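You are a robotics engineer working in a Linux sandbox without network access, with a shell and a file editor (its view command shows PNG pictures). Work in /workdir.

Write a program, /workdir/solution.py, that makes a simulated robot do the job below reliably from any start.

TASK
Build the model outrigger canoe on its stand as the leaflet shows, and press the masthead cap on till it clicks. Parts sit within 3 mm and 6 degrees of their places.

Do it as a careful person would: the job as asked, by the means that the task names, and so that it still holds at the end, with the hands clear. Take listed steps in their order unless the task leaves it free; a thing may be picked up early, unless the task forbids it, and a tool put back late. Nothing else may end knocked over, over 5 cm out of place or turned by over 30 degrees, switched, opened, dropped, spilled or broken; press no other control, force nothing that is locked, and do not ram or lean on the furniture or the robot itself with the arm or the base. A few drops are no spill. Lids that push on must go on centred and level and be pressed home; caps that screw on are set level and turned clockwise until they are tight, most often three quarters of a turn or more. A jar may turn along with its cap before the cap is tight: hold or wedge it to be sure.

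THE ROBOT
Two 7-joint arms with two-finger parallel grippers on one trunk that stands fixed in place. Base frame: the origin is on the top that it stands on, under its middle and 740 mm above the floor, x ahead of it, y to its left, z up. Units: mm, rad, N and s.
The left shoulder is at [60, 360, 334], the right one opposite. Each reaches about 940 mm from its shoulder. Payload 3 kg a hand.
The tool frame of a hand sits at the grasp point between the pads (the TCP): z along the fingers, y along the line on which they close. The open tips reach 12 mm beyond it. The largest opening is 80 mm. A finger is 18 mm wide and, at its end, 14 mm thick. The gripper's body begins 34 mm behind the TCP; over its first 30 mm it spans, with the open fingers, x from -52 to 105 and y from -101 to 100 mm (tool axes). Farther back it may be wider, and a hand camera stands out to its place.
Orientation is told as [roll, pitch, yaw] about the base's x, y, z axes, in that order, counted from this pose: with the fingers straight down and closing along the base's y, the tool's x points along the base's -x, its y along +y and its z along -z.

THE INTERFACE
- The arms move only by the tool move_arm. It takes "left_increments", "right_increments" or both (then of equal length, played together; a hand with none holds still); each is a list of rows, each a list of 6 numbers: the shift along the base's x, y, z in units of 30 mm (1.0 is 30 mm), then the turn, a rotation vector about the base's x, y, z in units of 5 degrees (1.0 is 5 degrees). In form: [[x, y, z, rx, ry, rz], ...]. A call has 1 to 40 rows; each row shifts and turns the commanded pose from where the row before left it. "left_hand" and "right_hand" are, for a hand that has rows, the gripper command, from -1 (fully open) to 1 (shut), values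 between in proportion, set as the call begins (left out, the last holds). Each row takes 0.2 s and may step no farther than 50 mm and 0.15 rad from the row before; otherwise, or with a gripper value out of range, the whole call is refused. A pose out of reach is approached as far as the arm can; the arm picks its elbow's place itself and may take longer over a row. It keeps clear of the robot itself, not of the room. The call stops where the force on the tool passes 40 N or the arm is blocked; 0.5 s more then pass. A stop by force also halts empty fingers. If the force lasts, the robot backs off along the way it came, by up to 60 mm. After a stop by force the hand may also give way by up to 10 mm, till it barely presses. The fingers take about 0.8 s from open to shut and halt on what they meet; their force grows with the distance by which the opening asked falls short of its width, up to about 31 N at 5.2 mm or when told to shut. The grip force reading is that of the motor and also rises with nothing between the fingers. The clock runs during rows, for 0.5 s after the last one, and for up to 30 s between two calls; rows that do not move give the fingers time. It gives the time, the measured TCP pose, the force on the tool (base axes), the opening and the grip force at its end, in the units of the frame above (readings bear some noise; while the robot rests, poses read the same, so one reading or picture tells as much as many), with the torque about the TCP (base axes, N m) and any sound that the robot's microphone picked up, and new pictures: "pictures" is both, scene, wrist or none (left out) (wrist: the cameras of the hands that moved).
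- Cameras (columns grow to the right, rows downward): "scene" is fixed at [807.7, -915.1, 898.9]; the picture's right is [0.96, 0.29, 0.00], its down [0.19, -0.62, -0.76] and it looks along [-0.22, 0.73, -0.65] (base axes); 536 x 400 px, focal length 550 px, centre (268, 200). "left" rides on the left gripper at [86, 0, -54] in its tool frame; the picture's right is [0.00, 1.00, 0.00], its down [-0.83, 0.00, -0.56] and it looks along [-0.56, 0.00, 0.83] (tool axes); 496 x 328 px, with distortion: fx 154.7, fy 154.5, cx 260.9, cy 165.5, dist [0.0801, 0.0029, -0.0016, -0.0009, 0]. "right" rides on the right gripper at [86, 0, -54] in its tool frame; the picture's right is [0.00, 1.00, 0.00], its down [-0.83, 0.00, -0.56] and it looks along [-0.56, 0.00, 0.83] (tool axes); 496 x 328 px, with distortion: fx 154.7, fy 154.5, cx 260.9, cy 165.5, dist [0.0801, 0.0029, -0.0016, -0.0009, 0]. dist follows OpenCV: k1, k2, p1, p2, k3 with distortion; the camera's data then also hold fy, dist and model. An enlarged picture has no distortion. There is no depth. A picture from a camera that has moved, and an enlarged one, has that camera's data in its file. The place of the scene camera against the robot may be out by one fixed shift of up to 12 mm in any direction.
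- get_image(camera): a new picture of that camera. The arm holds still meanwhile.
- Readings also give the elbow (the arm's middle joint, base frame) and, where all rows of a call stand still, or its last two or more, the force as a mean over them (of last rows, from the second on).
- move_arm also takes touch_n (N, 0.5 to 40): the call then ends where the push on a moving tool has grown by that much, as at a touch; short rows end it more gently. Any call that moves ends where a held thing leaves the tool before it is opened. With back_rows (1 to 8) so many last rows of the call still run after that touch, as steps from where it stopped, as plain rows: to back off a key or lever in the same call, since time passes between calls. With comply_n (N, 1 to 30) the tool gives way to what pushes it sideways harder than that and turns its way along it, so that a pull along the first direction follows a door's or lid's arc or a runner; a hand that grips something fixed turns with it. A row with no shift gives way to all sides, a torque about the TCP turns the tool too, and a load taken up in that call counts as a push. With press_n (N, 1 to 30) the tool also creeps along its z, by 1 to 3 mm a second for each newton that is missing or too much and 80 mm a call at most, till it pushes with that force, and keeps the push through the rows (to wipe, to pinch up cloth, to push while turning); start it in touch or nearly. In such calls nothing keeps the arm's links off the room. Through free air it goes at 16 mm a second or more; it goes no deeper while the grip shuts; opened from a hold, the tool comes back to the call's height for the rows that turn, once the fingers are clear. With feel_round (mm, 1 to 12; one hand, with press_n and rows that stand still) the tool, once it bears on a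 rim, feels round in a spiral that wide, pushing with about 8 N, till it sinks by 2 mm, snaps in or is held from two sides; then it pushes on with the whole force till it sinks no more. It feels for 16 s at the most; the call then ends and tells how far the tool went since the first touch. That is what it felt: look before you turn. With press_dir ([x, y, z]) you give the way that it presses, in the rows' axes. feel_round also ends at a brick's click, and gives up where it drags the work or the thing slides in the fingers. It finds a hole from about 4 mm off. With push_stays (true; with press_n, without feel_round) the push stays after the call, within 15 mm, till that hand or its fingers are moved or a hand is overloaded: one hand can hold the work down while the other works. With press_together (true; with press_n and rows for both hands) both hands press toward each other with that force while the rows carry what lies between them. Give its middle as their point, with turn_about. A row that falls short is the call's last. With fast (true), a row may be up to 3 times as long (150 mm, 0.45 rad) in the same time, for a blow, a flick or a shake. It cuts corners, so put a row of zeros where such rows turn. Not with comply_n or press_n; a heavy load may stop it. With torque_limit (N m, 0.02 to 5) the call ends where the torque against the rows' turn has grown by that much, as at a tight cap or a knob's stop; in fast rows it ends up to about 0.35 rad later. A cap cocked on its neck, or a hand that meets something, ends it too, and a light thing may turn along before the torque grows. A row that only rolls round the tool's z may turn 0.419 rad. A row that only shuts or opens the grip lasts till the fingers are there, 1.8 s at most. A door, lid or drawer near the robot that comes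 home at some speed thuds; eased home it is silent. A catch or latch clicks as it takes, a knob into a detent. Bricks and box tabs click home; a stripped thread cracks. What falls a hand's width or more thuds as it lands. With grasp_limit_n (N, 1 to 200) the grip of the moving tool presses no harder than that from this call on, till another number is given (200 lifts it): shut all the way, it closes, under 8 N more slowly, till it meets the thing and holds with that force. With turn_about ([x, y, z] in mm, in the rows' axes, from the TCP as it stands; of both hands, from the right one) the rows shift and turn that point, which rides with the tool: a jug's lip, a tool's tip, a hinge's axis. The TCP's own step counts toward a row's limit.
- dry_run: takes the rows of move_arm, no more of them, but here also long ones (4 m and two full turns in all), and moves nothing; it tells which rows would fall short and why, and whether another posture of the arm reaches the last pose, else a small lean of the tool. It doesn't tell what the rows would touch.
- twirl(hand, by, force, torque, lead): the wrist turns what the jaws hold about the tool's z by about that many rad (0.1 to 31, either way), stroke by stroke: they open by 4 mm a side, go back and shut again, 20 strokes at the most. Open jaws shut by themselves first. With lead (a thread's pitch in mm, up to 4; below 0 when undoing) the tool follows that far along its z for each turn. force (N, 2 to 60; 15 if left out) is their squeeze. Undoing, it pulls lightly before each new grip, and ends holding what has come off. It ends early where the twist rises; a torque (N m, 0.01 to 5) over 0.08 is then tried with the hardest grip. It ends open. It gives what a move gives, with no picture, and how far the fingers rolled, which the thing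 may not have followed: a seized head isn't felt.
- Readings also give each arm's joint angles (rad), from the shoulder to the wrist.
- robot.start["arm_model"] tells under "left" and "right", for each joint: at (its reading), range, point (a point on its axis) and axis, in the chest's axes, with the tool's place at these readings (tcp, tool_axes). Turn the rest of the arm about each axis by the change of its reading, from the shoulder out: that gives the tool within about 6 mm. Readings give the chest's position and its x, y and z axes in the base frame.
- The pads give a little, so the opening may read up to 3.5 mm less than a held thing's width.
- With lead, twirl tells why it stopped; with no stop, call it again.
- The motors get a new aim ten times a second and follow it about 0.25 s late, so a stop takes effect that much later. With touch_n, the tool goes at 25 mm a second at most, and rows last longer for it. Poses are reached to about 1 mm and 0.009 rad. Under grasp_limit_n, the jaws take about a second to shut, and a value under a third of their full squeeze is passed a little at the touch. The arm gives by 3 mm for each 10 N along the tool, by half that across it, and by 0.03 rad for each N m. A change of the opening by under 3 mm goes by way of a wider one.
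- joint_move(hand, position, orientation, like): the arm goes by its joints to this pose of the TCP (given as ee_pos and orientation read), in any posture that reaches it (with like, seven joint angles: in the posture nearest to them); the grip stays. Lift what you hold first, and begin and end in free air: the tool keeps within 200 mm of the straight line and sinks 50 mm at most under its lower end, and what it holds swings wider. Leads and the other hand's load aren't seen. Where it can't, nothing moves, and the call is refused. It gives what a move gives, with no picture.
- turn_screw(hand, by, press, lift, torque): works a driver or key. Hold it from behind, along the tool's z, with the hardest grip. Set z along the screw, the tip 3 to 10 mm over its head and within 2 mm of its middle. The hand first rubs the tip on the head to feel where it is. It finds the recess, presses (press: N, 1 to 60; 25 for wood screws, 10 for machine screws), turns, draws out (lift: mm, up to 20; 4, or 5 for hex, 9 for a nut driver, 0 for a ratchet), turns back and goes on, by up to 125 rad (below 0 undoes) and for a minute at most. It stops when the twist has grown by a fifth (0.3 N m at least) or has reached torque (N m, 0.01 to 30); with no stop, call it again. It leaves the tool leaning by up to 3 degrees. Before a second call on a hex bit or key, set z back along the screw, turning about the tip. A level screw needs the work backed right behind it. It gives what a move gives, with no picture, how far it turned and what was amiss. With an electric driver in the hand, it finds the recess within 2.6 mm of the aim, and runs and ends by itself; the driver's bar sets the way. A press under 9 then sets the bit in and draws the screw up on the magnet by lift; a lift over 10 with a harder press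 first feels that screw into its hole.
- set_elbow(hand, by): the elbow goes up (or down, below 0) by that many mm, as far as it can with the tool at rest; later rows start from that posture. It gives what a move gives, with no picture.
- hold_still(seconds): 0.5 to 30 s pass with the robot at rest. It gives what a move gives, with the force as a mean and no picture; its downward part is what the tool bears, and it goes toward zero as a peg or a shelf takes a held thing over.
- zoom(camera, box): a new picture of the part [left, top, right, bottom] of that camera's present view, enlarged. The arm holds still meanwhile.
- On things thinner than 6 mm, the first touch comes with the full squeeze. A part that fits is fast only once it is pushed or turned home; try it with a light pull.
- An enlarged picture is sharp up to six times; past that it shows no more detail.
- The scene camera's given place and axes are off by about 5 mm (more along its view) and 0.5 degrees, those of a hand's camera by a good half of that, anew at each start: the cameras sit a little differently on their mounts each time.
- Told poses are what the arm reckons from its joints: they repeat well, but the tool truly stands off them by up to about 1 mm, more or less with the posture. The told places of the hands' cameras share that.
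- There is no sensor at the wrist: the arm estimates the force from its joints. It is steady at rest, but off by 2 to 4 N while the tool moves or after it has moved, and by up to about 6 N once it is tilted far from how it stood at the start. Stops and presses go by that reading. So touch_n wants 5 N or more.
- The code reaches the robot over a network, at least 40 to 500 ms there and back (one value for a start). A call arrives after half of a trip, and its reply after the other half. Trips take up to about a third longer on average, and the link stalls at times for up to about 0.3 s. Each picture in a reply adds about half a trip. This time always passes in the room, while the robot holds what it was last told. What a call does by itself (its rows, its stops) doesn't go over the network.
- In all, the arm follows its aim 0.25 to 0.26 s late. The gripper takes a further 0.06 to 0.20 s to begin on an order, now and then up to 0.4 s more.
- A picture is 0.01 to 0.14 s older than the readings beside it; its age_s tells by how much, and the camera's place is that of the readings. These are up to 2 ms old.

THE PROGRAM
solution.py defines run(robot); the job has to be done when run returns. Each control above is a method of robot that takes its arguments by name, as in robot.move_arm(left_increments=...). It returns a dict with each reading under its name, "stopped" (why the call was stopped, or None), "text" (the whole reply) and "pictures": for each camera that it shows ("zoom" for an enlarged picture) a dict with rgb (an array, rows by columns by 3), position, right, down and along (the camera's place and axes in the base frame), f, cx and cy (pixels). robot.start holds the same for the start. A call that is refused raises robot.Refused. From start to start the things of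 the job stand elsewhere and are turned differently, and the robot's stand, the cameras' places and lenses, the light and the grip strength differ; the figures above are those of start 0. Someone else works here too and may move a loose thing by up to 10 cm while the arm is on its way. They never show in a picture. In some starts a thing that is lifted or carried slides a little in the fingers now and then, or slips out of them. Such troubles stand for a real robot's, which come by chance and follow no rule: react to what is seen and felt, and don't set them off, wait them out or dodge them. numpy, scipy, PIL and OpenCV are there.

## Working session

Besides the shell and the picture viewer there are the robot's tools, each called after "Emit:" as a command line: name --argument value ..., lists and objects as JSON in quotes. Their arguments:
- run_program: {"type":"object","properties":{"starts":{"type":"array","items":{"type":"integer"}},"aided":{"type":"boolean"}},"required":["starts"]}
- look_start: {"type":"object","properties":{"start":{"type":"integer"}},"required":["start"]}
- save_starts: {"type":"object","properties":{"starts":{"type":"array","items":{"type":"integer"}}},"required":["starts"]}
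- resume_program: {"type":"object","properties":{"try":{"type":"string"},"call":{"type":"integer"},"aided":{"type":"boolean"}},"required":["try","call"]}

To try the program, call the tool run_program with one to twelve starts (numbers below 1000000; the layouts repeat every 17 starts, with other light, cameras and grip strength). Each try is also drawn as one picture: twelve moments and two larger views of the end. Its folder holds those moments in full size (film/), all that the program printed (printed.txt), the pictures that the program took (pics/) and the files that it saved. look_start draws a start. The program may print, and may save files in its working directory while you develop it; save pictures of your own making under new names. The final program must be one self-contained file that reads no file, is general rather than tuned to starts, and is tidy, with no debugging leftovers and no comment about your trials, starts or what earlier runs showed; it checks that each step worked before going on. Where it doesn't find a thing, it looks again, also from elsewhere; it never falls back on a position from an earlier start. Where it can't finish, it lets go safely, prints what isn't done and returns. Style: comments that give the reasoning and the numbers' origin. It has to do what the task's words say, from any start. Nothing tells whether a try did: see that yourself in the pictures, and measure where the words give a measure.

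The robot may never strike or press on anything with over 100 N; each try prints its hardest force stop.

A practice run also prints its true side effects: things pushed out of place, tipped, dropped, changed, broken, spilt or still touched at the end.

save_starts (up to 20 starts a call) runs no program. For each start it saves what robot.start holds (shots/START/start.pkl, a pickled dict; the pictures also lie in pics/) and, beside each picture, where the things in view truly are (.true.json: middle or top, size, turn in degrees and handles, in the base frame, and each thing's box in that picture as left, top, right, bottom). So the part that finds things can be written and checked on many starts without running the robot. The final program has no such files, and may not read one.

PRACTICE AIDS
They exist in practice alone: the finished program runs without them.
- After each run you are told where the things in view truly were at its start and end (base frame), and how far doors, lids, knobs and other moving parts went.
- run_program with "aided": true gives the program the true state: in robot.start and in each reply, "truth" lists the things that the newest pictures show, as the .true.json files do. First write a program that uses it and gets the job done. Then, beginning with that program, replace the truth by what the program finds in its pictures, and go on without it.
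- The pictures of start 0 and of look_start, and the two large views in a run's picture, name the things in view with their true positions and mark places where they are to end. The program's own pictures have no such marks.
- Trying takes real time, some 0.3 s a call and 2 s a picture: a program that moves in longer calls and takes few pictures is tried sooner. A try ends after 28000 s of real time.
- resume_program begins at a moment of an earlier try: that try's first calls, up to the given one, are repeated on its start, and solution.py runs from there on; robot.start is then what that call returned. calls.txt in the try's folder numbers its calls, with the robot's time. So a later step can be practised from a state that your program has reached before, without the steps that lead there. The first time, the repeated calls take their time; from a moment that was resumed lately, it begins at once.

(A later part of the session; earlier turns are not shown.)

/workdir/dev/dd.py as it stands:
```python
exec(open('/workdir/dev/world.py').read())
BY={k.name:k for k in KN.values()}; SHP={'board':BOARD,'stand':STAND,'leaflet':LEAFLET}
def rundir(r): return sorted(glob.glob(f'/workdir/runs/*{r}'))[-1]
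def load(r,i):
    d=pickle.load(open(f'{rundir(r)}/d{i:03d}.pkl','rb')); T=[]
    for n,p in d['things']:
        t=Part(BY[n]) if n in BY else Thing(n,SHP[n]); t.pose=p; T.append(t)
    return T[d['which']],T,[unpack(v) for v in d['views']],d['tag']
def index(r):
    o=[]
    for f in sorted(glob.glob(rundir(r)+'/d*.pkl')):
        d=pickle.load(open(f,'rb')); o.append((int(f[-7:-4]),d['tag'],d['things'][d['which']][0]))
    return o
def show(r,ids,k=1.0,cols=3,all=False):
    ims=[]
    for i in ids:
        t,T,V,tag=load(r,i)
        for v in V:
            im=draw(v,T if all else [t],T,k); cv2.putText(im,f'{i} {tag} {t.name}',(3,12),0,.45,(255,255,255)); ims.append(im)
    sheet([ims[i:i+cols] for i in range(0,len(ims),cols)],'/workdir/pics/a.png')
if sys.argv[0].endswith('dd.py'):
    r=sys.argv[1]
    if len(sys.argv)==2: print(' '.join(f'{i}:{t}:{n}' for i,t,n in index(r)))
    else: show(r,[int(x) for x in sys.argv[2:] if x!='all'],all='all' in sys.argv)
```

```bash
cd /workdir && ls runs/021_start5 | grep -v '^d[0-9]' ; grep -v '^  guess' runs/021_start5/log.txt | grep -v '^plan left sail' | awk '/===== sail/{f=1} f' | cut -c1-200 | head -70
```

```text
calls.txt
film
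film.png
log.txt
pics
printed.txt
solution.py
===== sail 1284.50 cpu 116 rss 408
inspect sail 0.96 (436.9 104.4 113.4) (-0.05 -0.07 1.00) (0.82 -5.28 89.6)
   # 89 inspect
ready 0.96 158 (0.32 -0.34 0.03 -0.02 -0.03 -0.06)
   # 90 ready
  eased (-0.23 -0.03 -0.05) (0.39 -0.08 -0.05) (0.16 -0.26 -0.33)
gripped 22.10 22.00 (0.07 0.07 -0.04 0.39 -0.08 -0.05) (0.10 -1.00 0.90)
in hand 1 0.93 337 (-0.34 -0.08 -0.01 -0.36 0.20 -0.10) 22.10
   # 91 hand
FORCED DROP sail (554.9 -59.8 248.6)
   ! 1339.10  thud
gap 0.00
TROUBLE the sail has slipped out of the fingers
inspect sail 0.51 (552.7 -52.2 82.1) (-0.77 -0.63 0.08) (-51.0 -91.3 105.3)
   # 92 inspect
inspect sail 0.57 (550.7 -59.6 91.3) (-0.76 -0.65 0.04) (-47.9 -95.3 102.6)
   # 93 inspect
leads sail [[0.56 (651.1 -91.5 35.3)] [0.18 (668.1 -10.4 22.9)] [0.13 (647.5 -128.1 22.9)] [-0.13 (635.8 -207.7 22.9)]]
inspect sail 0.66 (608.4 -109.8 100.8) (-0.60 -0.78 0.19) (75.5 -26.6 -30.6)
   # 94 inspect
inspect sail 0.40 (637.0 -35.2 41.2) (0.17 0.99 0.02) (-88.6 8.62 -6.36)
   # 95 inspect
inspect sail 0.32 (590.6 -77.9 -1.19) (0.92 0.19 -0.35) (60.0 101.5 54.8)
   # 96 inspect
inspect sail 0.25 (618.7 -53.6 42.1) (-0.05 0.97 -0.22) (-102.8 -6.19 -1.12)
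   # 97 inspect
leads sail [[0.35 (660.5 -75.0 35.4)] [-0.07 (703.2 -156.5 11.0)] [0.08 (684.2 -106.8 11.0)]]
inspect sail 0.25 (619.5 -112.1 37.2) (0.99 -0.15 -0.05) (-66.7 78.1 -74.2)
   # 98 inspect
inspect sail 0.49 (614.5 -26.4 40.8) (0.03 1.00 -0.07) (-93.9 -2.75 -4.86)
   # 99 inspect
inspect sail 0.52 (744.3 -139.8 56.7) (-0.76 -0.64 0.13) (-51.9 -88.8 110.8)
   # 100 inspect
inspect sail 0.39 (740.3 -149.6 43.3) (-0.80 -0.60 0.03) (-46.3 -94.2 96.4)
   # 101 inspect
leads sail [[0.67 (523.6 -54.4 22.9)] [0.68 (636.3 -40.3 79.3)] [-0.23 (665.5 -57.6 10.9)]]
inspect sail 0.94 (625.8 -28.1 72.1) (0.99 0.16 -0.01) (61.4 78.2 72.7)
   # 102 inspect
inspect sail 0.91 (625.7 -27.8 71.8) (0.99 0.16 -0.01) (61.3 78.5 72.3)
   # 103 inspect
model 0.89 1201 (0.27 0.02 0.24 -0.02 -0.02 -0.08)
seated hull 0.89 1446 (-0.02 -0.03 0.01 0.00 0.02 -0.02)
sits hull 0.58 0.30 (-0.51 -0.16 0.22 0.21 0.11 -0.18)
sits hull 0.54 0.26 (-0.47 -0.11 0.25 0.23 0.01 -0.10)
review hull [[0.86 True] [0.85 True]]
seated float 0.93 236 (-0.25 0.02 0.02 0.00 -0.07 -0.26)
sits float 0.74 0.39 (-0.21 -0.45 0.54 0.04 -0.07 -0.38)
sits float 0.71 0.36 (-0.24 -0.53 0.41 -0.15 -0.14 -0.29)
review float [[0.93 True] [0.92 True]]
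seated float 0.82 294 (0.10 -0.19 0.08 0.01 -0.00 -0.21)
sits float 0.85 0.92 (-0.25 -0.12 0.81 -0.69 0.09 -0.60)
sits float 0.72 0.73 (-0.21 -0.08 0.68 -0.48 0.05 -0.55)
review float [[0.82 True] [0.83 True]]
seated boom 0.93 83 (0.05 -0.08 0.02 -0.00 -0.00 -0.08)
sits boom 0.25 0.44 (-0.24 0.05 0.07 -0.38 -0.01 -0.22)
sits boom 0.35 0.31 (-0.34 0.08 -0.03 -0.31 0.01 0.07)
review boom [[0.84 True] [0.89 True]]
seated boom 0.89 363 (-0.07 0.28 -0.00 0.00 -0.00 0.01)
sits boom 0.20 0.08 (0.17 -0.11 -0.02 -0.08 -0.01 -0.02)
sits boom 0.16 0.15 (-0.11 0.11 0.03 0.15 -0.01 -0.01)
review boom [[0.82 True] [0.82 True]]
seated seat 0.94 217 (-0.09 -0.17 -0.03 -0.00 -0.00 -0.15)
sits seat 0.71 0.18 (0.31 -0.62 0.13 -0.15 -0.10 -0.03)
sits seat 0.56 0.26 (-0.24 -0.51 0.02 0.24 -0.05 0.09)
review seat [[0.95 True] [0.94 True]]
seated mast block 0.78 477 (-0.10 -0.52 -0.03 0.02 -0.00 -0.94)
sits mast block 0.44 1.09 (-0.13 -0.35 -0.24 -0.43 0.10 -1.00)
sits mast block 0.34 0.91 (-0.09 -0.27 -0.18 -0.35 0.00 -0.84)
review mast block [[0.94 True] [0.94 True]]
seated rudder 0.96 551 (0.01 0.04 0.06 -0.01 -0.07 0.18)
```

```bash
cd /workdir && cat src/45_chain.py | sed -n 85,170p; cat src/50_arm.py
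```

```text
    count = int(np.ceil(max(np.linalg.norm(off[:3]) / step, np.linalg.norm(off[3:]) / turn_step, 1)))
    return [a @ pose(off[:3] * share, turn(off[3:] * share))
            for share in np.arange(1, count + 1) / count]


def backed(tool, by=APPROACH):
    return tool @ pose(-by * Z)


def yaw_and_lean(tool):
    lean = swing(-Z, tool[:3, 2])
    level = lean.T @ tool[:3, :3] @ DOWN
    return turn_of(level)[2], turn_of(lean) @ level


def crossings(a, b):
    """For each way round of turning, level paths from a to over b: turning evenly, late and early."""
    (yaw, lean), (yaw_b, lean_b) = yaw_and_lean(a), yaw_and_lean(b)
    short, way = (yaw_b - yaw + 180) % 360 - 180, (b - a)[:3, 3] * (1, 1, 0)

    def path(spin, begin, end):
        turning = abs(spin) + np.linalg.norm(lean_b - lean)
        rows = int(max(np.linalg.norm(way) / 24, turning / 8 / (end - begin)))
        shares = np.linspace(0, 1, rows + 2)[:, None]
        turned = np.clip((shares - begin) / (end - begin), 0, 1)
        axes = turn((yaw + turned * spin) * Z) @ turn(lean + turned * (lean_b - lean)) @ DOWN
        return list(map(pose, a[:3, 3] + shares * way, axes))

    return [[path(spin, *timing) for timing in ((0, 1), (0.5, 1), (0, 0.5))]
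            for spin in (short, short - np.copysign(360, short))]


def exits(chain, tool, relief, skin):
    """The poses from which the way straight up may begin, for a hand that is at tool.

    Low down within 330 mm of its shoulder, the arm may not fold enough to rise, and has to slant out."""
    yield tool
    outward = (tool[:3, 3] - chain.points[0]) * (1, 1, 0)
    if np.linalg.norm(outward) < 330 and tool[2, 3] < 90:
        for yaw in (0, 35, -35, 70, -70):
            far = shifted(tool, 140 * turn(yaw * Z) @ unit(outward) + 45 * Z)
            if relief.room(apply(np.array(line(tool, far, 12)), skin), 2 * PALM_MARGIN).min() >= 0:
                yield far


# The legs that lead out and up, the level path, the legs that lead down and in, and the last joints.
Way = collections.namedtuple("Way", "up across down joints")


def route(chain, joints, a, b, relief, skin):
    """A way from a to b that goes no higher than skin (tool frame) needs in order to pass, or None."""
    # Someone may have moved a loose part into the way. An empty hand passes over all of them, a
    # load only over the small ones: it is kept low, so that it has less far to fall.
    floor = 80 if skin is HAND_SKIN else 38
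    for start, end in itertools.product(exits(chain, a, relief, skin), exits(chain, b, relief, skin)):
        leaving, coming = [line(a, start, 20)] * (start is not a), [line(end, b, 20)] * (end is not b)
        options = []
        for paths in crossings(start, end):
            if not chain.can_end(joints, sum(leaving + [paths[0], line(paths[0][-1], end)] + coming, []), relief):
                continue
            for path in paths:
                points = apply(np.array(path), skin)
                needs = np.maximum(-relief.room(points, TRAVEL_MARGIN), floor - points[..., 2].min(1))
                needs[-1] = max(needs[-1], (end - start)[2, 3])
                # It climbs by 36 mm a row at most, two rows ahead of the need, and never sinks.
                rows = np.arange(len(path))
                rises = (needs - 36 * np.maximum(0, rows - rows[:, None] - 2)).max(1).clip(0)
                # The links may need more height than the hand does. A row counts as 2 mm of height.
                options += [(rises[-1] + more + 2 * len(path), rises + more, path) for more in (0, 70)]
        for _, rises, path in sorted(options, key=lambda option: option[0]):
            across = [shifted(tool, rise * Z) for tool, rise in zip(path, rises)]
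            up = leaving + [line(start, across[0], 25)] * bool(rises[0] > 0)
            down = [line(across[-1], end, 20)] + coming
            arrival = chain.trace(joints, sum(up + [across] + down, [])[1::2] + [b], relief)
            if arrival is not None:
                return Way(up, across[1:], down, arrival)
    return None


# ----------------------------------------------------------------------------------------------
# One arm with its hand and camera.
# ----------------------------------------------------------------------------------------------

class Trouble(Exception):
    """Something did not go as planned; the message says what was seen or felt."""


class Dropped(Trouble):
    """A part has fallen, and may have knocked others."""


@contextlib.contextmanager
def reported():
    """Prints any trouble and goes on."""
    try:
        yield
    except Trouble as trouble:
        print(trouble)
        log("TROUBLE", trouble)


def with_pauses(*legs):
    """The arm lags by a row and a half, so it waits for two at the end of each leg."""
    return [tool for leg in legs for tool in leg + leg[-1:] * 2]


class Arm:
    OPEN = 80.0

    def __init__(self, robot, side, sounds):
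        self.robot, self.side = robot, side
        self.sounds = sounds                # all that the microphone has picked up, word by word
        start = robot.start
        chest = pose(start["chest position"], np.transpose(start["chest axes"]))
        # The full margins are given up, step by step, only where there is no way with them.
        self.chains = [Chain(start["arm_model"][side], chest, caution) for caution in (1, 0.6, 0.3)]
        self.shoulder = self.chains[0].points[0]
        self.read(start)
        self.aim = self.tool                # rows count from the last aim, not from the tool
        self.lens = start["pictures"][side]
        self.mount = inverse(self.tool) @ told_pose(self.lens)
        self.grey = None                    # the board's colour in this camera
        self.station = None                 # stands for the present pose once the arm is at rest
        # Out of the other arm's way, and higher than anything on the table.
        self.outward = np.sign(self.shoulder[1])
        self.parking = pose(self.shoulder * (1, 1, 0) + (330, 70 * self.outward, 370), DOWN)
        self.is_parked = False

    def listen(self, reply):
        self.sounds += re.findall(r"\w+", str(reply.get("heard") or ""))
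        log_reply(reply)
        return reply

    def read(self, reply):
        self.reply = self.listen(reply)
        axes = Rotation.from_euler("xyz", reply[self.side + "_orientation"]).as_matrix() @ DOWN
        self.tool = pose(reply[self.side + "_ee_pos"], axes)
        self.joints = np.array(reply[self.side + "_joint angles"])
        self.force = np.array(reply[self.side + "_force"])
        self.gap = reply[self.side + "_finger_gap"]

    def call(self, control, **arguments):
        try:
            self.read(control(**arguments))
        except self.robot.Refused as refusal:
            raise Trouble(f"the {self.side} arm refused: {refusal}") from refusal

    def move(self, path, gap=None, **options):
        """Goes through the poses of path, one a row. Gives why it was stopped, or None."""
        self.station, self.is_parked = None, False
        if gap is not None:
            options[self.side + "_hand"] = float(np.clip(1 - 2 * gap / self.OPEN, -1, 1))
        for first in range(0, len(path), 40):
            aims = [self.aim, *path[first:first + 40]]
            rows = [np.r_[(b - a)[:3, 3] / 30, turn_of(b[:3, :3] @ a[:3, :3].T) / 5].tolist()
                    for a, b in zip(aims, aims[1:])]
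            self.call(self.robot.move_arm, **{self.side + "_increments": rows}, **options)
            if self.reply["stopped"] or "press_n" in options:   # either one shifts the robot's aim
                self.aim = self.tool
                return self.reply["stopped"]
            self.aim = aims[-1]
        return None

    def way_to(self, target, relief, skin, chains=None):
        ways = (route(chain, self.joints, self.aim, target, relief, skin) for chain in chains or self.chains)
        return next(filter(None, ways), None)

    def travel(self, *legs, gap=None):
        """Moves through free air."""
        stopped = self.move(with_pauses(*legs), gap)
        miss = np.linalg.norm((self.aim - self.tool)[:3, 3])
        if stopped or miss > 12:
            self.aim = self.tool
            raise Trouble(f"the {self.side} arm did not arrive: {stopped or f'{miss:.0f} mm short'}")

    def ease_to(self, target, start, **options):
        """Comes to target in stages, from start mm (a vector) beside it.

        Friction leaves the tool up to 2.5 mm off its aim, and by much the same as long as it keeps
        going one way. So each stage aims off by what the stage before it missed."""
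        lead = np.eye(4)
        for share in (1, 0.6, 0.3, 0):
            path = line(self.aim, shifted(target, share * start) @ lead, 5)
            stopped = self.move(path + path[-1:], **options)
            if stopped:
                return stopped
            lead = inverse(self.tool) @ self.aim
        log("  eased", (self.tool - target)[:3, 3], difference(target, self.tool)[3:], (self.aim - self.tool)[:3, 3])
        return None

    def open(self, gap):
        for _ in range(3):      # a stop halts the fingers too
            if not self.move([self.aim] * 3, gap):
                break

    def settle(self):
        """The arm creeps on for a second or so after a move; pictures need it at rest."""
        for _ in range(0 if self.station else 5):
            before = self.tool
            self.read(self.robot.hold_still(seconds=0.5))
            if np.abs(difference(before, self.tool)).max() < 0.25:
                break
        self.station = self.station or object()

    def rise(self, height):
        """Goes straight up to a height, or as far toward it as the arm reaches."""
        if self.aim[2, 3] < height:
            with contextlib.suppress(Trouble):
                self.travel(line(self.aim, shifted(self.aim, (height - self.aim[2, 3]) * Z)))

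    def straighten(self):
        """Undoes the twist that the upper arm and forearm gather from move to move."""
        like = self.joints * (0, 1, 0, 1, 0, 1, 0)
        self.call(self.robot.joint_move, hand=self.side, position=self.parking[:3, 3].tolist(),
                  orientation=[0, 0, 0], like=like.tolist())
        self.aim, self.station, self.is_parked = self.parking, None, True

    def look(self, points=None, load=None):
        """A picture that is enlarged as far as it can be with these points in it."""
        self.settle()
        where = self.tool @ self.mount
        size = np.array(self.lens["rgb"].shape[1::-1], float)
        low, span = np.zeros(2), size
        if points is not None:
            local = apply(inverse(where), points)
            slopes = np.clip(local[:, :2] / np.maximum(local[:, 2:], 1), -2, 2)
            slopes *= 1 + self.lens.get("dist", [0])[0] * (slopes ** 2).sum(1, keepdims=True)
            pixels = np.clip(slopes * self.lens["f"] + (self.lens["cx"], self.lens["cy"]), 0, size)
            span = size * np.clip((np.ptp(pixels, axis=0) / size).max(), 1 / 6, 1)
            low = np.clip((pixels.min(0) + pixels.max(0) - span) / 2, 0, size - span)
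        corners = np.r_[low, low + span].round().tolist()
        reply = self.listen(self.robot.zoom(camera=self.side, box=corners))
        hand = [Thing("fingers", fingers_shape(round(self.gap)), self.tool)]
        if load:
            hand.append(Thing(load.name, load.shape, load.pose))
        return View(reply["pictures"]["zoom"], where, self.grey, hand, self.station)


def around(points, margin):
    """The points, each moved by margin along and against every axis."""
    return (np.reshape(points, (-1, 1, 3)) + margin * np.vstack([np.eye(3), -np.eye(3)])).reshape(-1, 3)
```

```bash
cd /workdir && grep -v '^  guess' runs/021_start5/log.txt | grep -v '^plan left sail' | awk '/===== sail/{f=1} f' | grep -v -E '^(seated|sits|review|model|stock)' | cut -c1-200 | tail -n 42; tail -n 25 runs/021_start5/calls.txt | cut -c1-260
```

```text
inspect sail 0.74 (509.6 140.7 24.5) (0.69 0.73 0.01) (-85.9 30.9 -37.0)
   # 132 inspect
inspect sail 0.60 (511.5 128.1 25.5) (0.69 0.73 -0.03) (-87.5 33.9 -34.5)
   # 133 inspect
leads sail [[0.38 (506.5 146.9 23.0)] [0.06 (729.1 348.8 11.0)] [0.01 (749.0 37.3 10.9)] [-0.02 (746.0 -368.8 11.0)]]
inspect sail 0.63 (509.3 141.6 24.4) (0.69 0.73 0.01) (-85.9 31.0 -37.0)
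   # 134 inspect
inspect sail 0.33 (738.4 324.6 20.6) (-0.80 0.60 0.03) (47.2 -93.7 -97.4)
   # 135 inspect
inspect sail 0.24 (755.4 44.8 37.0) (-0.65 -0.75 0.10) (-35.5 -97.7 107.7)
   # 136 inspect
leads sail [[0.60 (446.3 97.1 23.0)] [0.00 (812.0 -68.6 11.0)] [0.73 (507.3 143.2 22.9)] [0.26 (432.7 221.2 10.9)]]
inspect sail 0.74 (505.4 148.7 10.5) (0.85 -0.49 -0.22) (85.0 61.4 34.6)
   # 137 inspect
inspect sail 0.71 (509.3 141.3 25.8) (0.69 0.73 0.02) (-85.6 31.4 -36.7)
   # 138 inspect
plan right sail cost 2.98 grip (0.00 -5.12 10.1) 18.00 34.00 34.00 [-29.79 (-0.40 44.5 0.00)] [-179.99 (-0.01 -44.9 -0.00)] high 329.55 caution 1 legs 1 1 tries 1 1
ready 0.67 306 (0.90 0.51 -0.51 -0.05 -0.19 -0.01)
   # 139 ready
   ! 2571.10 stopped in row 3 (left hand): the force on the tool changed by as much as was asked; the commanded pose now li None
met (0.06 1.38 -14.8 0.63 0.18 -0.01) (-3.00 0.60 7.40)
TROUBLE the fingers met something on their way to the sail
===== sail 2573.40 cpu 444 rss 442
inspect sail 0.95 (515.0 143.3 25.9) (0.54 0.70 -0.47) (-102.8 59.0 -9.45)
   # 140 inspect
plan right sail cost 2.98 grip (0.00 -5.12 10.1) 18.00 34.00 34.00 [-29.79 (-0.40 44.5 0.00)] [-179.99 (-0.01 -44.9 -0.00)] high 329.55 caution 1 legs 1 1 tries 1 1
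ready 0.97 440 (-0.65 -0.23 -0.62 -0.33 -0.14 0.13)
   # 141 ready
  eased (-1.05 0.20 0.23) (0.23 -0.32 0.15) (2.69 -1.44 1.45)
gripped 17.30 18.00 (0.48 0.81 0.34 0.23 -0.32 0.15) (-5.20 0.00 0.80)
in hand 1 0.90 587 (0.08 0.15 -0.75 0.17 -0.14 -0.05) 17.30
   # 142 hand
in hand 1 0.90 557 (-0.11 0.17 0.06 0.08 0.12 -0.05) 17.30
   # 143 hand
   ! 2658.00 stopped in row 12 (left hand): the held thing left the tool; the commanded pose is now the measured one None
TROUBLE the sail has slipped out of the fingers
inspect sail 0.94 (512.1 148.8 21.8) (0.93 0.36 -0.00) (-78.3 53.4 -53.3)
   # 144 inspect
inspect sail 0.95 (511.5 148.9 22.6) (0.93 0.36 0.00) (-78.0 53.3 -53.4)
   # 145 inspect
   # 146 review
END [sail cap] [thud] cpu 512 rss 449
1168 2694.9 s move_arm
1169 2697.7 s joint_move
1170 2703.3 s move_arm
1171 2704.9 s hold_still
1172 2705.5 s zoom
1173 2706.2 s zoom
1174 2707.0 s zoom
1175 2711.8 s move_arm
1176 2713.3 s hold_still
1177 2713.8 s zoom
1178 2714.6 s zoom
1179 2715.3 s zoom
1180 2730.1 s move_arm
1181 2731.7 s joint_move
1182 2733.2 s hold_still
1183 2734.7 s hold_still
1184 2735.2 s zoom
1185 2735.9 s zoom
1186 2736.7 s zoom
1187 2737.5 s zoom
1188 2739.2 s hold_still
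1189 2739.7 s zoom
1190 2740.4 s zoom
1191 2741.2 s zoom
1192 2741.9 s zoom
```

```bash
cd /workdir && python3 dev/dd.py 021_start5 116 117 123 124 2>&1 | tail -n 3
```

```text
(no output)
```

```bash
cd /workdir && python3 dev/dd.py 021_start5 142 143 144 2>&1 | tail -n 3; cat src/40_room.py; sed -n '/^def sail_shape/,/^def /p' src/20_kit.py; grep -n "def resting" -A8 src/10_geometry.py; grep -n "radius" src/*.py | head -20
```

```text
# ----------------------------------------------------------------------------------------------
# Keeping clear. The scene is a map of heights, so from any free pose the way straight up is free.
# ----------------------------------------------------------------------------------------------

# Margins in mm. Things are located to about 0.5 mm and the arm is true to about 1 mm at rest;
# on its way it cuts corners, and it picks its own posture, so its links are foreseen only roughly.
FINGER_MARGIN, PALM_MARGIN, TRAVEL_MARGIN, LINK_MARGIN = 1, 3, 12, 32


def box_skin(spans, spacing):
    ticks = [np.linspace(low, high, int(np.ceil((high - low) / spacing)) + 1) for low, high in spans]
    points = np.array(list(itertools.product(*ticks)))
    return points[((points == points[0]) | (points == points[-1])).any(1)]


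# The hand behind its fingers, measured in pictures from the other hand (tool frame).
PALM_BOXES = [((-52, -28), (-17, 17), (-83, -45)),                                      # plug box
              ((75, 110), (-12, 12), (-84, -50)),                                       # camera
              *[((-half, half), (-103, 103), z) for half, z in                          # tapered body
                [(19, (-42, -34)), (22, (-56, -42)), (26, (-75, -56)), (31, (-110, -75))]],
              ((30, 85), (-8, 8), (-96, -66)),                                          # bracket
              ((-45, 45), (-102, 88), (-150, -108))]                                    # flange
PALM_SKIN = np.vstack([box_skin(spans, 8) for spans in PALM_BOXES])
HAND_SKIN = np.vstack([box_skin(spans, 20)       # for travel, whatever the opening
                       for spans in PALM_BOXES + [((-10, 10), (-66, 66), (-36, 12))]])


@functools.lru_cache(maxsize=None)
def finger_skin(gap):
    return np.vstack([box_skin(spans, 3.7) for spans in finger_boxes(gap)])


@functools.lru_cache(maxsize=40)
def footprint(shape, pose_bytes):
    """The top of each solid of a shape on a 1 mm grid, with the grid's lowest corner."""
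    where, patches = np.frombuffer(pose_bytes).reshape(4, 4), []
    for solid in shape.solids:
        points = apply(where, solid.points)[:, :2]
        low, high = np.floor(points.min(0)).astype(int), np.ceil(points.max(0)).astype(int)
        x, y = np.ogrid[low[0]:high[0] + 1, low[1]:high[1] + 1]
        top, bottom = np.inf, -np.inf
        for a, b, c, d in solid.planes @ inverse(where) + (0, 0, 1e-7, 0):
            level = -(a * x + b * y + d) / c
            top, bottom = (np.minimum(top, level), bottom) if c > 0 else (top, np.maximum(bottom, level))
        patches.append((low, np.where(top >= bottom, top, 0).astype(np.float32)))
    return patches


# The table ends 600 mm to either side of the board's middle, and other furniture stands next to it.
BEYOND = Shape([(GREY, box(600, y, (0, 300))) for y in ((-740, -610), (610, 740))])


class Relief:
    CORNER, SIZE = np.array([-200, -1000]), (1300, 2000)    # covers all that the arms can reach

    def __init__(self, things):
        self.heights, self.padded = np.zeros(self.SIZE, np.float32), {}
        for thing in things:
            for shape in (BOARD, BEYOND) if thing.shape is BOARD else (thing.shape,):
                for low, patch in footprint(shape, thing.pose.tobytes()):
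                    x, y = low - self.CORNER
                    area = self.heights[x:x + patch.shape[0], y:y + patch.shape[1]]
                    if area.shape == patch.shape:
                        np.maximum(area, patch, out=area)

    def under(self, points, margin):
        """The highest ground within margin of points; with a margin below zero, the lowest."""
        if margin not in self.padded:
            window = np.ones((2 * abs(margin) + 1,) * 2, np.uint8)
            self.padded[margin] = (cv2.dilate if margin > 0 else cv2.erode)(self.heights, window)
        x, y = (np.clip(points[..., k] - self.CORNER[k] + 0.5, 0, self.SIZE[k] - 1).astype(int)
                for k in (0, 1))
        return self.padded[margin][x, y]

    def room(self, points, margin):
        """How far points could sink and still keep the margin (below zero: they are too low)."""
        return (points[..., 2] - self.under(points, margin)).min(-1) - margin


def sail_shape():
    """The origin is at the lower mouth of the collar; yard and cloth hang on its port side."""
    tack, peak = np.array([104, 11, -71.2]), np.array([-106.4, 11, 88.9])
    yard = lathe([(6, 0), (6, np.linalg.norm(peak - tack))], sides=16) @ swing(Z, peak - tack).T
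    cloth = plate([(94, -68.7), (-100, 83), (-97.5, -88.5)], (11.4, 12.6))
    return Shape([(DARK, box(18, 16, (0, 16))), (DARK, yard + tack), (CREAM, cloth)],
                 bore(6.7, 0, (0, 16)), 0.2)


def cap_shape():
189:    def resting(self, rotation):
190-        """The pose in which, so turned, it lies on level ground with its middle over the origin."""
191-        return pose(-(rotation @ self.middle) * (1, 1, 0) - (self.corners @ rotation[2]).min() * Z, rotation)
192-
193-    def touches(self, points, margin):
194-        for solid in self.solids:
195-            low, high = solid.points.min(0) - margin, solid.points.max(0) + margin
196-            if (solid.outside(points[((points > low) & (points < high)).all(1)]) < margin).any():
197-                return True
src/10_geometry.py:135:        self.radius = np.linalg.norm(points - self.middle, axis=1).max()
src/10_geometry.py:157:        self.rounding = rounding        # the radius to which the edges are sanded
src/10_geometry.py:172:        self.radius = np.linalg.norm(points - self.middle, axis=1).max()
src/10_geometry.py:225:            near = np.flatnonzero(to @ to - (local @ to) ** 2 < solid.radius ** 2)
src/35_search.py:81:        worth = cv2.GaussianBlur(seen / (inside + 1), (0, 0), 1 + kind.shape.radius / 50)
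src/35_search.py:84:            worth[np.linalg.norm(grid - spot, axis=2) < 10 + kind.shape.radius] = -1
src/35_search.py:135:    shape, reach, matches = kind.shape, 4 + kind.shape.radius / 4, []
src/35_search.py:136:    high, tilt, count = (30 + shape.radius / 3, 50, 3000) if may_lean else (0, 0, 500)
src/45_chain.py:8:# The lower half of a ball of radius 1, with points close enough that no mast fits between them.
src/45_chain.py:60:        return all(relief.room(np.vstack([centre + radius * DOME for a, b, radius in links
src/60_bench.py:217:            distance = far + 140 + thing.shape.radius / 2
src/60_bench.py:248:            yield list(strewn(part.shape, part.pose, shakes * np.repeat((part.shape.radius / 9, 9), 3))), 5
src/70_build.py:278:        worth = np.minimum(bare, part.shape.radius + 25) + np.minimum(low, 130) / 5
```

View /workdir/pics/a.png

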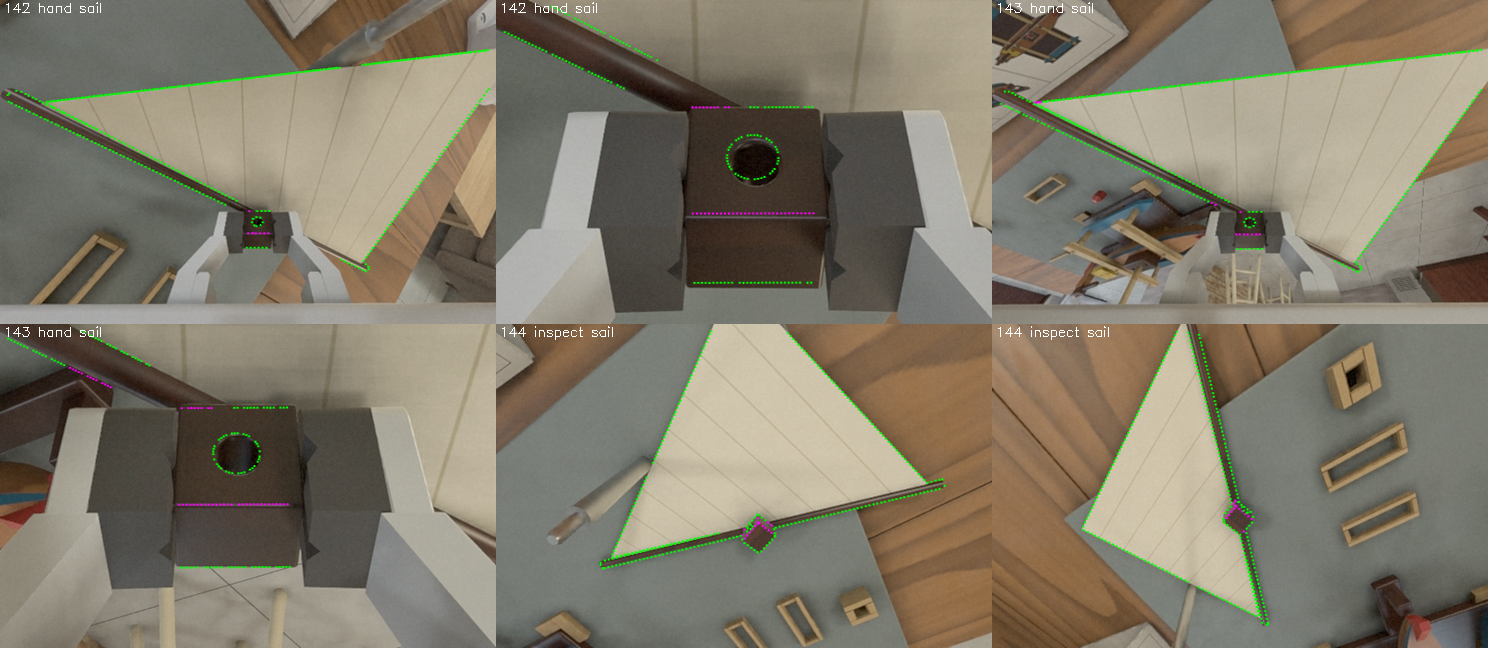

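```bash
cd /workdir && grep -v '^  guess' runs/021_start9/log.txt | awk '/FORCED DROP sail/{f=1} f' | grep -v -E '^(seated|sits|review|model)' | cut -c1-170 | head -n 36; cat runs/021_start9/printed.txt | head -20
```

```text
FORCED DROP sail (449.8 136.3 222.3)
gap 0.00
TROUBLE the sail has slipped out of the fingers
inspect sail 0.46 (497.5 90.9 48.3) (-0.77 0.38 -0.52) (-113.5 -56.6 43.4)
   # 93 inspect
leads sail [[0.00 (552.3 -8.94 22.9)] [0.00 (560.1 19.3 23.0)] [0.00 (265.3 434.2 10.9)] [0.24 (507.7 76.6 22.9)]]
inspect sail 0.88 (564.5 30.5 51.2) (0.37 -0.78 0.50) (58.8 13.2 23.0)
   # 94 inspect
inspect sail 0.90 (564.6 30.0 50.6) (0.37 -0.78 0.51) (58.5 13.2 22.9)
   # 95 inspect
   # 96 review
stock sail 0.75
stock cap 0.49
===== sail 1323.80 cpu 147 rss 411
inspect sail 0.92 (564.4 30.5 50.2) (0.37 -0.78 0.51) (58.6 13.4 22.9)
   # 97 inspect
plan left sail cost 7.89 grip (-108.8 11.6 90.8) 6.00 22.00 22.00 [72.21 (-24.3 -23.8 -0.00)] [157.00 (-56.9 30.7 -0.00)] high 408.89 caution 1 legs 1 1 tries 2 2
ready 0.86 236 (0.45 1.92 0.84 -0.55 0.29 0.81)
   # 98 ready
  eased (0.65 0.14 -0.54) (0.33 -0.06 -0.01) (0.40 0.37 0.16)
gripped 5.00 6.00 (-0.07 -0.37 0.86 0.33 -0.06 -0.01) (0.30 4.60 -1.20)
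in hand 1 0.93 334 (0.05 -0.07 -0.38 -0.37 0.12 0.20) 5.00
   # 99 hand
in hand 1 0.95 331 (0.53 -0.04 -0.39 0.05 -0.02 -0.16) 5.00
   # 100 hand
   # 101 mate
in hand 1 0.96 338 (0.58 0.00 -0.38 0.02 -0.06 -0.11) 5.00
   # 102 hand
  eased (-2.63 25.4 68.2) (-2.52 0.63 1.86) (35.7 -102.1 -270.9)
down (-2.52 25.4 97.2) (1.00 5.10 0.30)
in hand 1 0.95 334 (0.50 -0.05 -0.31 -0.03 -0.03 -0.05) 5.00
   # 103 hand
proud (96.3) [99.08 3.18]
   # 104 mate
in hand 1 0.93 338 (0.29 -0.14 -0.18 0.02 0.02 -0.01) 5.00
   # 105 hand
the mast has slipped out of the fingers
the sail has slipped out of the fingers
the sail is nowhere to be seen
the sail is nowhere to be seen
the sail is nowhere to be seen
the left arm did not arrive: 41 mm short
the sail is nowhere to be seen
the sail is nowhere to be seen
the sail is nowhere to be seen
the sail is nowhere to be seen
Not done, or not seen to be right: sail, cap
```

```bash
cd /workdir && cat src/60_bench.py
```

```text
# ----------------------------------------------------------------------------------------------
# The bench: both arms, and where everything is.
# ----------------------------------------------------------------------------------------------

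FLAT = np.array([1, 1, 0.01, 0.01, 0.01, 0.25])     # spread of a big thing that lies flat, per mm

# Scores. Fits to the thing itself reach 0.75 to 0.98, fits to other edges about 0.2 to 0.5.
GLIMPSED, SEEN, CERTAIN = 0.5, 0.65, 0.88


class Bench:
    def __init__(self, robot):
        self.sounds = []
        self.barred = []        # tool poses at which an arm has failed to arrive
        self.arms = [Arm(robot, side, self.sounds) for side in ("left", "right")]
        self.board, self.stand = Thing("board", BOARD), Thing("stand", STAND)
        self.leaflet = Thing("leaflet", LEAFLET)
        # Big parts come first: once they are known, their paints no longer mislead.
        self.parts = [Part(kind) for kind in (SAIL, HULL, FLOAT, FLOAT, MAST, BOOM, BOOM, RUDDER,
                                              BLOCK, TILLER, SEAT, CAP)]

    def others(self, *left_out):
        return [thing for thing in (self.board, self.stand, self.leaflet, *self.parts)
                if thing.pose is not None and thing not in left_out]

    def by_nearness(self, point):
        return sorted(self.arms, key=lambda arm: np.linalg.norm(arm.shoulder - point)
                      - 60 * (not arm.is_parked))

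    # Moving about. Only one arm is out at a time, so the two never meet.

    def go(self, arm, target, gap=Arm.OPEN, chains=None):
        way = arm.way_to(target, Relief(self.others()), HAND_SKIN, chains)
        if way is None:
            return False
        for other in self.arms:
            if other is not arm and target is not arm.parking:
                self.park(other)
        if way.up:
            arm.travel(*way.up)
        arm.travel(way.across, *way.down, gap=gap)
        return True

    def venture(self, arm, vantage, chains=None):
        """Goes to a vantage, unless it is much like one that has turned out to be out of reach."""
        if not any(np.linalg.norm((vantage - tool)[:3, 3]) < 80 and turn_between(vantage, tool) < 45
                   for tool in self.barred):
            with reported():
                return self.go(arm, vantage, chains=chains)
            self.barred.append(vantage)
        return False

    def park(self, arm):
        if not arm.is_parked:
            if not self.go(arm, arm.parking):
                arm.rise(arm.parking[2, 3])
            arm.straighten()

    def park_both(self):
        for arm in self.arms:
            self.park(arm)

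    # The first look round.

    def find_stand(self):
        """Finds the board with the stand on it: from the parking places, else from farther out too."""
        views = []
        bare = [[(x, y, BOARD_TOP) for x in range(-150, 151, 10)]
                for y in range(-340, 341, 10) if abs(y) > 110]
        for ahead, inward, yaw in ((0, 0, 0), (150, 150, -30), (100, 50, -90)):
            for arm in self.arms:
                lookout = pose(arm.parking[:3, 3] + (ahead, -inward * arm.outward, 0),
                               turn(yaw * arm.outward * Z) @ DOWN)
                arm.travel(line(arm.aim, lookout))
                views.append(arm.look())
            self.board.pose = find_board(views)
            self.stand.pose = self.board.pose @ STAND_ON_BOARD
            for arm, view in zip(self.arms, views[-2:]):
                colours, inside = from_above(view, view.rgb, apply(self.board.pose, bare))
                arm.grey = view.grey = np.median(colours[inside] if inside.any() else view.rgb[0], 0)
            fit = Fit([self.board, self.stand], views[-2:], [], 8 * FLAT)
            log("board", fit.score, fit.count, self.board.pose[:3, 3])
            # The more views the colours were matched in, the less is asked of the edges.
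            if fit.score > GLIMPSED - 0.03 * (len(views) - 2):
                return
        raise Trouble("the board with the stand is nowhere to be seen")

    def survey(self):
        for arm in self.arms:
            arm.rise(arm.parking[2, 3])
            arm.travel(line(arm.aim, arm.parking), gap=Arm.OPEN)
            arm.straighten()
        self.find_stand()
        views, fronts = [], []
        for arm in self.arms:
            self.park_both()
            views += self.calibrate(arm)
            arm.rise(340)       # it ends facing the leaflet, which is 265 mm high
            fronts.append(arm.look())
        Fit([self.board], views, [self.stand], 0.5 * FLAT, search=False)
        views = views + self.overview()
        for kind in dict.fromkeys(part.kind for part in self.parts):
            for part, home in zip([p for p in self.parts if p.kind is kind], kind.homes):
                evidence = Evidence(views, self.others(part))
                part.is_measured = choose(part, [self.board.pose @ home], evidence, 1.5) > SEEN
                if not part.is_measured:
                    part.pose = None
        self.find_leaflet(fronts + [arm.look() for arm in self.arms])
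        self.guess_missing(views)

    def overview(self):
        self.park_both()
        return [view for arm in self.arms for view in self.tiles(arm)]

    def take_stock(self, parts):
        """Looks whether some parts still lie where they did, since others may have moved them."""
        views = self.overview()
        for part in filter(lambda part: part.pose is not None, parts):
            # A worth of zero means hidden; well below that, other colours show in its place.
            worth = Evidence(views, self.others(part)).worth(part.shape, part.pose[None])[0]
            log("stock", part.name, worth)
            if worth < -0.05:
                part.pose, part.is_measured = None, False
        self.guess_missing(views)

    def tiles(self, arm):
        """Four pictures of the arm's half of the board and of the table round it."""
        return [arm.look(self.board.pose[:3, 3] + box(x, np.multiply(y, arm.outward), 0))
                for x in ((-330, -50), (-80, 200)) for y in ((-20, 290), (250, 560))]

    def find_leaflet(self, views):
        """It stands just behind the board, on the robot's side, and faces it."""
        found = []
        for x, y in itertools.product((-190, -220), range(-90, 91, 30)):
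            self.leaflet.pose = self.board.pose @ pose((x, y, 0))
            for mm in (12, 4):
                fit = Fit([self.leaflet], views, self.others(), mm * FLAT)
            found.append((fit.score, self.leaflet.pose))
        score, self.leaflet.pose = max(found, key=lambda match: match[0])
        log("leaflet", self.leaflet.middle, turn_of(self.leaflet.pose[:3, :3]), sorted(f[0] for f in found))
        dump("leaflet", self.leaflet, views, self)

    def calibrate(self, arm):
        """Finds how the camera truly sits on its hand, from four views of the stand.

        The stand lies level at a known height, which gives the camera's height and tilt; turning
        the hand gives its offset, and shifting the hand gives its turn."""
        views, tools, fits = [], [], []
        # 235 mm keeps the fingertips over the sail, wherever that may be.
        for height, yaw in itertools.product((235, 275), (30, -30, -90, -150)):
            if len(views) == 4 and len(fits) >= 3:      # else it looks again from higher up
                break
            axes = turn(yaw * arm.outward * Z) @ DOWN
            tool = pose(self.stand.pose[:3, 3] * (1, 1, 0) + 30 * axes[:, 0] + height * Z, axes)
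            if not views:
                arm.travel(line(arm.aim, shifted(tool, 100 * Z)))
            arm.travel(line(arm.aim, tool))
            views.append(arm.look(around(self.stand.corners, 15)))
            tools.append(arm.tool)
            both = [self.stand, self.board]
            Fit(both, views[-1:], [], (6, 6, 4, 0.4, 0.4, 1.5), self.stand.pose)
            fit = Fit(both[:1], views[-1:], both, (3, 3, 3, 1, 1, 1), self.stand.pose, search=False)
            if fit.score > 0.5:
                fits.append((arm.tool, inverse(views[-1].pose) @ self.stand.pose,
                             fit.covariance + np.diag([Fit.ARM_ERROR] * 3 + [0.06] * 3) ** 2))
        if len(fits) < 3:
            raise Trouble(f"the {arm.side} camera does not make out the stand")
        level = upright((*self.stand.pose[:2, 3], STAND_ON_BOARD[2, 3]),
                        turn_of(self.stand.pose[:3, :3])[2])

        def unpack(x):
            return arm.mount @ pose(x[:3], turn(x[3:6])), level @ upright((*x[6:8], 0), x[8])

        def misses(x):
            mount, stand = unpack(x)
            return np.concatenate([x[:6] / (3, 3, 6, 0.4, 0.4, 0.4)] + [
                np.linalg.solve(np.linalg.cholesky(covariance), difference(tool @ mount @ seen, stand))
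                for tool, seen, covariance in fits])

        x = least_squares(misses, np.zeros(9), loss="soft_l1").x
        arm.mount, self.stand.pose = unpack(x)
        log("mount", x, self.stand.pose[:3, 3], len(fits))
        self.board.pose = self.stand.pose @ inverse(STAND_ON_BOARD)
        for view, tool in zip(views, tools):
            view.pose = tool @ arm.mount
        return views

    # Looking for one part.

    def leads(self, part, views):
        """Poses near which the views suggest the part, the likeliest first."""
        evidence, relief = Evidence(views, self.others(part)), Relief(self.others(part))
        leads, middle, reach = [], self.board.pose[:2, 3] - (80, 0), (340, 550)     # the table's top
        for spot in evidence.spots(part.kind, relief, middle, reach, 5):
            worth, where = ways_to_lie(part.kind, spot, evidence)[0]
            if worth > 0.05 and (np.abs(apply(where, part.shape.middle)[:2] - middle) < reach).all():
                # Wood in shade has the colours of some parts, but not their edges.
                leads.append((worth * choose(Part(part.kind), [where], evidence, 3), where))
        log("leads", part.name, [(worth, apply(where, part.shape.middle)) for worth, where in leads])
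        return [where for _, where in sorted(leads, key=lambda lead: -lead[0])]

    def guess_missing(self, views):
        """A first idea of where the loose parts are, so that the arms keep clear of them."""
        for part in self.parts:
            if part.pose is None:
                part.pose = next(iter(self.leads(part, views)), None)

    def vantages(self, arm, thing):
        """Tool poses from which the camera sees a thing, the best first."""
        relief, others = Relief(self.others()), self.others(thing)
        points, normals, _ = thing.shape.skin(160)
        points, normals = apply(thing.pose, points), normals @ thing.pose[:3, :3].T
        options = []
        for yaw, far in itertools.product(range(0, 360, 30), (0, 50, 120, 200)):
            axes = turn(yaw * Z) @ DOWN
            # 25 degrees off plumb is well clear of the fingers, which begin at 50.
            distance = far + 140 + thing.shape.radius / 2
            eye = thing.middle + distance * (turn(25 * axes[:, 1]).T @ Z)
            tool = pose(eye - axes @ arm.mount[:3, 3], axes)
            if relief.room(apply(tool, HAND_SKIN), 2 * TRAVEL_MARGIN) > 0:
                sights = (points - eye)[((points - eye) * normals).sum(1) < 0]
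                fingers = Thing("fingers", fingers_shape(Arm.OPEN), tool)
                hidden = cast(others + [fingers], eye, unit(sights))[0] < np.linalg.norm(sights, axis=1) - 3
                options.append((3 * hidden.mean() + far / 150 + angle(axes[:, 0], arm.aim[:3, 0]) / 300, tool))
        return [tool for _, tool in sorted(options, key=lambda option: option[0])]

    def go_round(self, thing):
        """Takes a camera to two sides of a thing, at least 75 degrees apart; gives the arm at each."""
        arm, first = self.by_nearness(thing.middle)[0], None
        for _ in range(2):
            for chain, tool in itertools.product(arm.chains, self.vantages(arm, thing)):
                if (first is None or angle(tool[:3, 0], first) > 75) and self.venture(arm, tool, [chain]):
                    first = tool[:3, 0]
                    yield arm
                    break

    def other_guesses(self, part, evidence):
        """Sets of poses for a part that is not as last seen: swung round, lying flat or leaning."""
        spot = next(evidence.spots(part.kind, Relief(evidence.known), part.middle[:2], (25, 25), 1))
        if part.kind is SAIL:       # on its post or on the mast
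            swung = pose(part.pose[:3, 3]) @ ROUND @ pose(rotation=part.pose[:3, :3])
            yield [swung[evidence.worth(part.shape, swung).argmax()]], 5
        for may_lean in (False, True):
            matches = ways_to_lie(part.kind, spot, evidence, may_lean)[:10]
            yield [where for worth, where in matches if worth > max(0.0, matches[0][0] - 0.2)], 3
        # A fit may have stuck where it suits only one of the views.
        for shakes in np.random.default_rng(0).normal(size=(2, 10, 6)):
            yield list(strewn(part.shape, part.pose, shakes * np.repeat((part.shape.radius / 9, 9), 3))), 5

    def make_out(self, part):
        """Fits a part to its close views, and gives the score."""
        evidence = Evidence(part.views, self.others(part))
        score, further = choose(part, [part.pose], evidence, 2), self.other_guesses(part, evidence)
        for guesses, mm in further if score < CERTAIN else []:
            choose(part, [part.pose] + guesses, evidence, mm)
            score = choose(part, [part.pose], evidence, 1.5)
            if score >= CERTAIN:
                break
        if part.kind is MAST:       # its shaft looks the same either way round
            score = choose(part, part.pose @ turns_about(X, centre=67.5 * Z), evidence, 1.5)
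        return score

    def inspect(self, part):
        """Looks closely at where a part is thought to be. Tells whether it is there."""
        before = part.pose
        for _ in range(2):
            aimed_at = part.middle
            part.views = [arm.look(around(part.corners, 22)) for arm in self.go_round(part)]
            score = self.make_out(part) if part.views else 0
            log("inspect", part.name, score, part.middle, part.pose[:3, 2], turn_of(part.pose[:3, :3]))
            dump("inspect", part, part.views, self)
            # If it lies well off the aim, the pictures may have cut some of it off.
            if score < GLIMPSED or np.linalg.norm(part.middle - aimed_at) < 15:
                break
        part.is_measured = score >= SEEN
        if not part.is_measured:
            part.pose = before
        return part.is_measured

    def sweeps(self, last_seen):
        """Sets of pictures in which to look for a part: from here, from afar, then from all round."""
        for arm in self.arms:
            if not arm.is_parked and last_seen is not None:
                arm.rise(240)
                yield [arm.look(around(last_seen, 150) * (1, 1, 0))]
        yield self.overview()
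        for arm in self.arms:
            for x, y, yaw in ((60, 100, -150), (60, 400, -150), (-60, 200, 70)):
                place = self.board.pose[:3, 3] + (x, y * arm.outward, 330)
                if self.venture(arm, pose(place, turn(yaw * arm.outward * Z) @ DOWN)):
                    yield self.tiles(arm)

    def locate(self, part):
        """Makes sure where a part is now, searching farther and farther if it has moved."""
        last_seen = None if part.pose is None else part.middle
        if last_seen is not None and self.inspect(part):
            return
        tried = []
        for views in self.sweeps(last_seen):
            for lead in self.leads(part, views)[:3]:
                part.pose, part.is_measured = lead, False
                if sum(np.linalg.norm(part.middle - other) < 12 for other in tried) < 2:
                    tried.append(part.middle)
                    if self.inspect(part):
                        return
        part.pose = None
        raise Trouble(f"the {part.name} is nowhere to be seen")
```

```bash
cd /workdir && grep -v '^  guess' runs/021_start10/log.txt | awk '/FORCED DROP sail/{f=1} f' | grep -v -E '^(seated|sits|review|model|   # .* (hand|mate))' | cut -c1-170 | sed -n 6,52p
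```

```text
   # 104 inspect
inspect sail 0.97 (595.6 -21.6 146.3) (0.15 -0.51 0.85) (31.1 -16.6 86.8)
   # 105 inspect
   # 106 review
stock sail 0.48
stock cap 0.39
===== sail 1194.50 cpu 133 rss 416
inspect sail 0.98 (595.4 -21.1 146.9) (0.15 -0.50 0.85) (30.9 -16.5 86.7)
   # 107 inspect
plan right sail cost 4.15 grip (11.1 3.00 4.50) 22.00 29.00 38.00 [93.99 (9.37 29.3 -0.00)] [91.26 (2.64 60.0 -0.00)] high 310.91 caution 1 legs 1 1 tries 1 326
ready 0.93 120 (-0.57 0.00 0.12 0.02 -0.01 0.01)
   # 108 ready
  eased (0.05 -0.12 0.52) (0.11 0.00 -0.02) (-0.29 -0.15 -0.40)
gripped 21.60 22.00 (0.32 0.01 -0.30 0.11 0.00 -0.02) (0.60 1.40 -0.20)
in hand 1 0.87 236 (0.51 0.55 -0.26 -0.26 0.85 -0.09) 21.60
in hand 1 0.82 283 (-0.44 -0.23 0.73 0.23 -1.49 0.76) 21.40
in hand 1 0.92 324 (-0.31 -0.27 0.52 1.28 -1.98 1.34) 21.40
in hand 1 0.92 311 (-0.63 0.08 0.71 -0.03 -2.21 0.13) 21.40
  eased (0.41 -0.04 1.47) (0.17 0.23 -0.19) (-0.59 -0.42 -1.18)
   ! 1245.50 stopped in row 6 (right hand): the force on the tool changed by as much as was asked; the commanded pose now l None
down (1.82 0.30 30.4) (1.00 1.50 1.70)
in hand 1 0.91 317 (-0.41 0.01 -0.04 0.01 0.24 0.01) 21.40
proud (30.2) [30.23 0.51]
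in hand 1 0.91 322 (-0.08 -0.01 0.10 0.00 0.28 0.01) 21.40
  eased (-0.28 -0.48 0.66) (0.03 -0.24 -0.25) (0.10 0.47 0.15)
   ! 1263.80 stopped in row 22 (right hand): the force on the tool changed by as much as was asked; the commanded pose now  None
down (0.28 0.90 3.26) (1.10 1.80 2.80)
in hand 1 0.93 286 (-0.37 0.01 0.26 -0.00 -0.64 0.05) 21.40
proud (2.65) [2.82 0.90]
in hand 1 0.94 326 (-0.07 0.01 0.11 0.00 -0.20 0.05) 21.40
  eased (0.05 0.13 0.46) (-0.15 -0.08 0.10) (0.15 0.08 -0.24)
   ! 1281.20 stopped in row 6 (right hand): the force on the tool changed by as much as was asked; the commanded pose now l None
down (-1.39 0.18 29.5) (1.20 1.50 2.10)
in hand 1 0.93 325 (-0.15 -0.01 0.12 -0.01 -0.05 0.02) 21.40
proud (29.2) [29.28 0.35]
in hand 1 0.93 334 (0.02 0.01 -0.03 -0.00 -0.16 0.00) 21.40
  eased (0.16 0.09 0.76) (-0.09 -0.01 0.20) (0.16 -0.36 0.26)
   ! 1297.10 stopped in row 6 (right hand): the force on the tool changed by as much as was asked; the commanded pose now l None
down (0.48 -1.07 29.3) (1.40 0.70 2.90)
in hand 1 0.92 323 (-0.07 -0.03 0.04 -0.01 -0.15 0.01) 21.40
proud (29.1) [29.16 0.41]
in hand 1 0.92 331 (0.10 0.00 -0.11 0.01 -0.20 0.02) 21.40
  eased (0.50 0.26 0.28) (-0.14 0.21 0.08) (-0.13 0.23 0.48)
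   ! 1314.90 stopped in row 16 (right hand): the force on the tool changed by as much as was asked; the commanded pose now  None
down (1.16 1.08 11.4) (1.40 2.60 -0.20)
in hand 1 0.90 317 (0.18 0.02 0.12 0.06 0.79 -0.00) 21.40
proud (11.6) [11.68 0.66]
```

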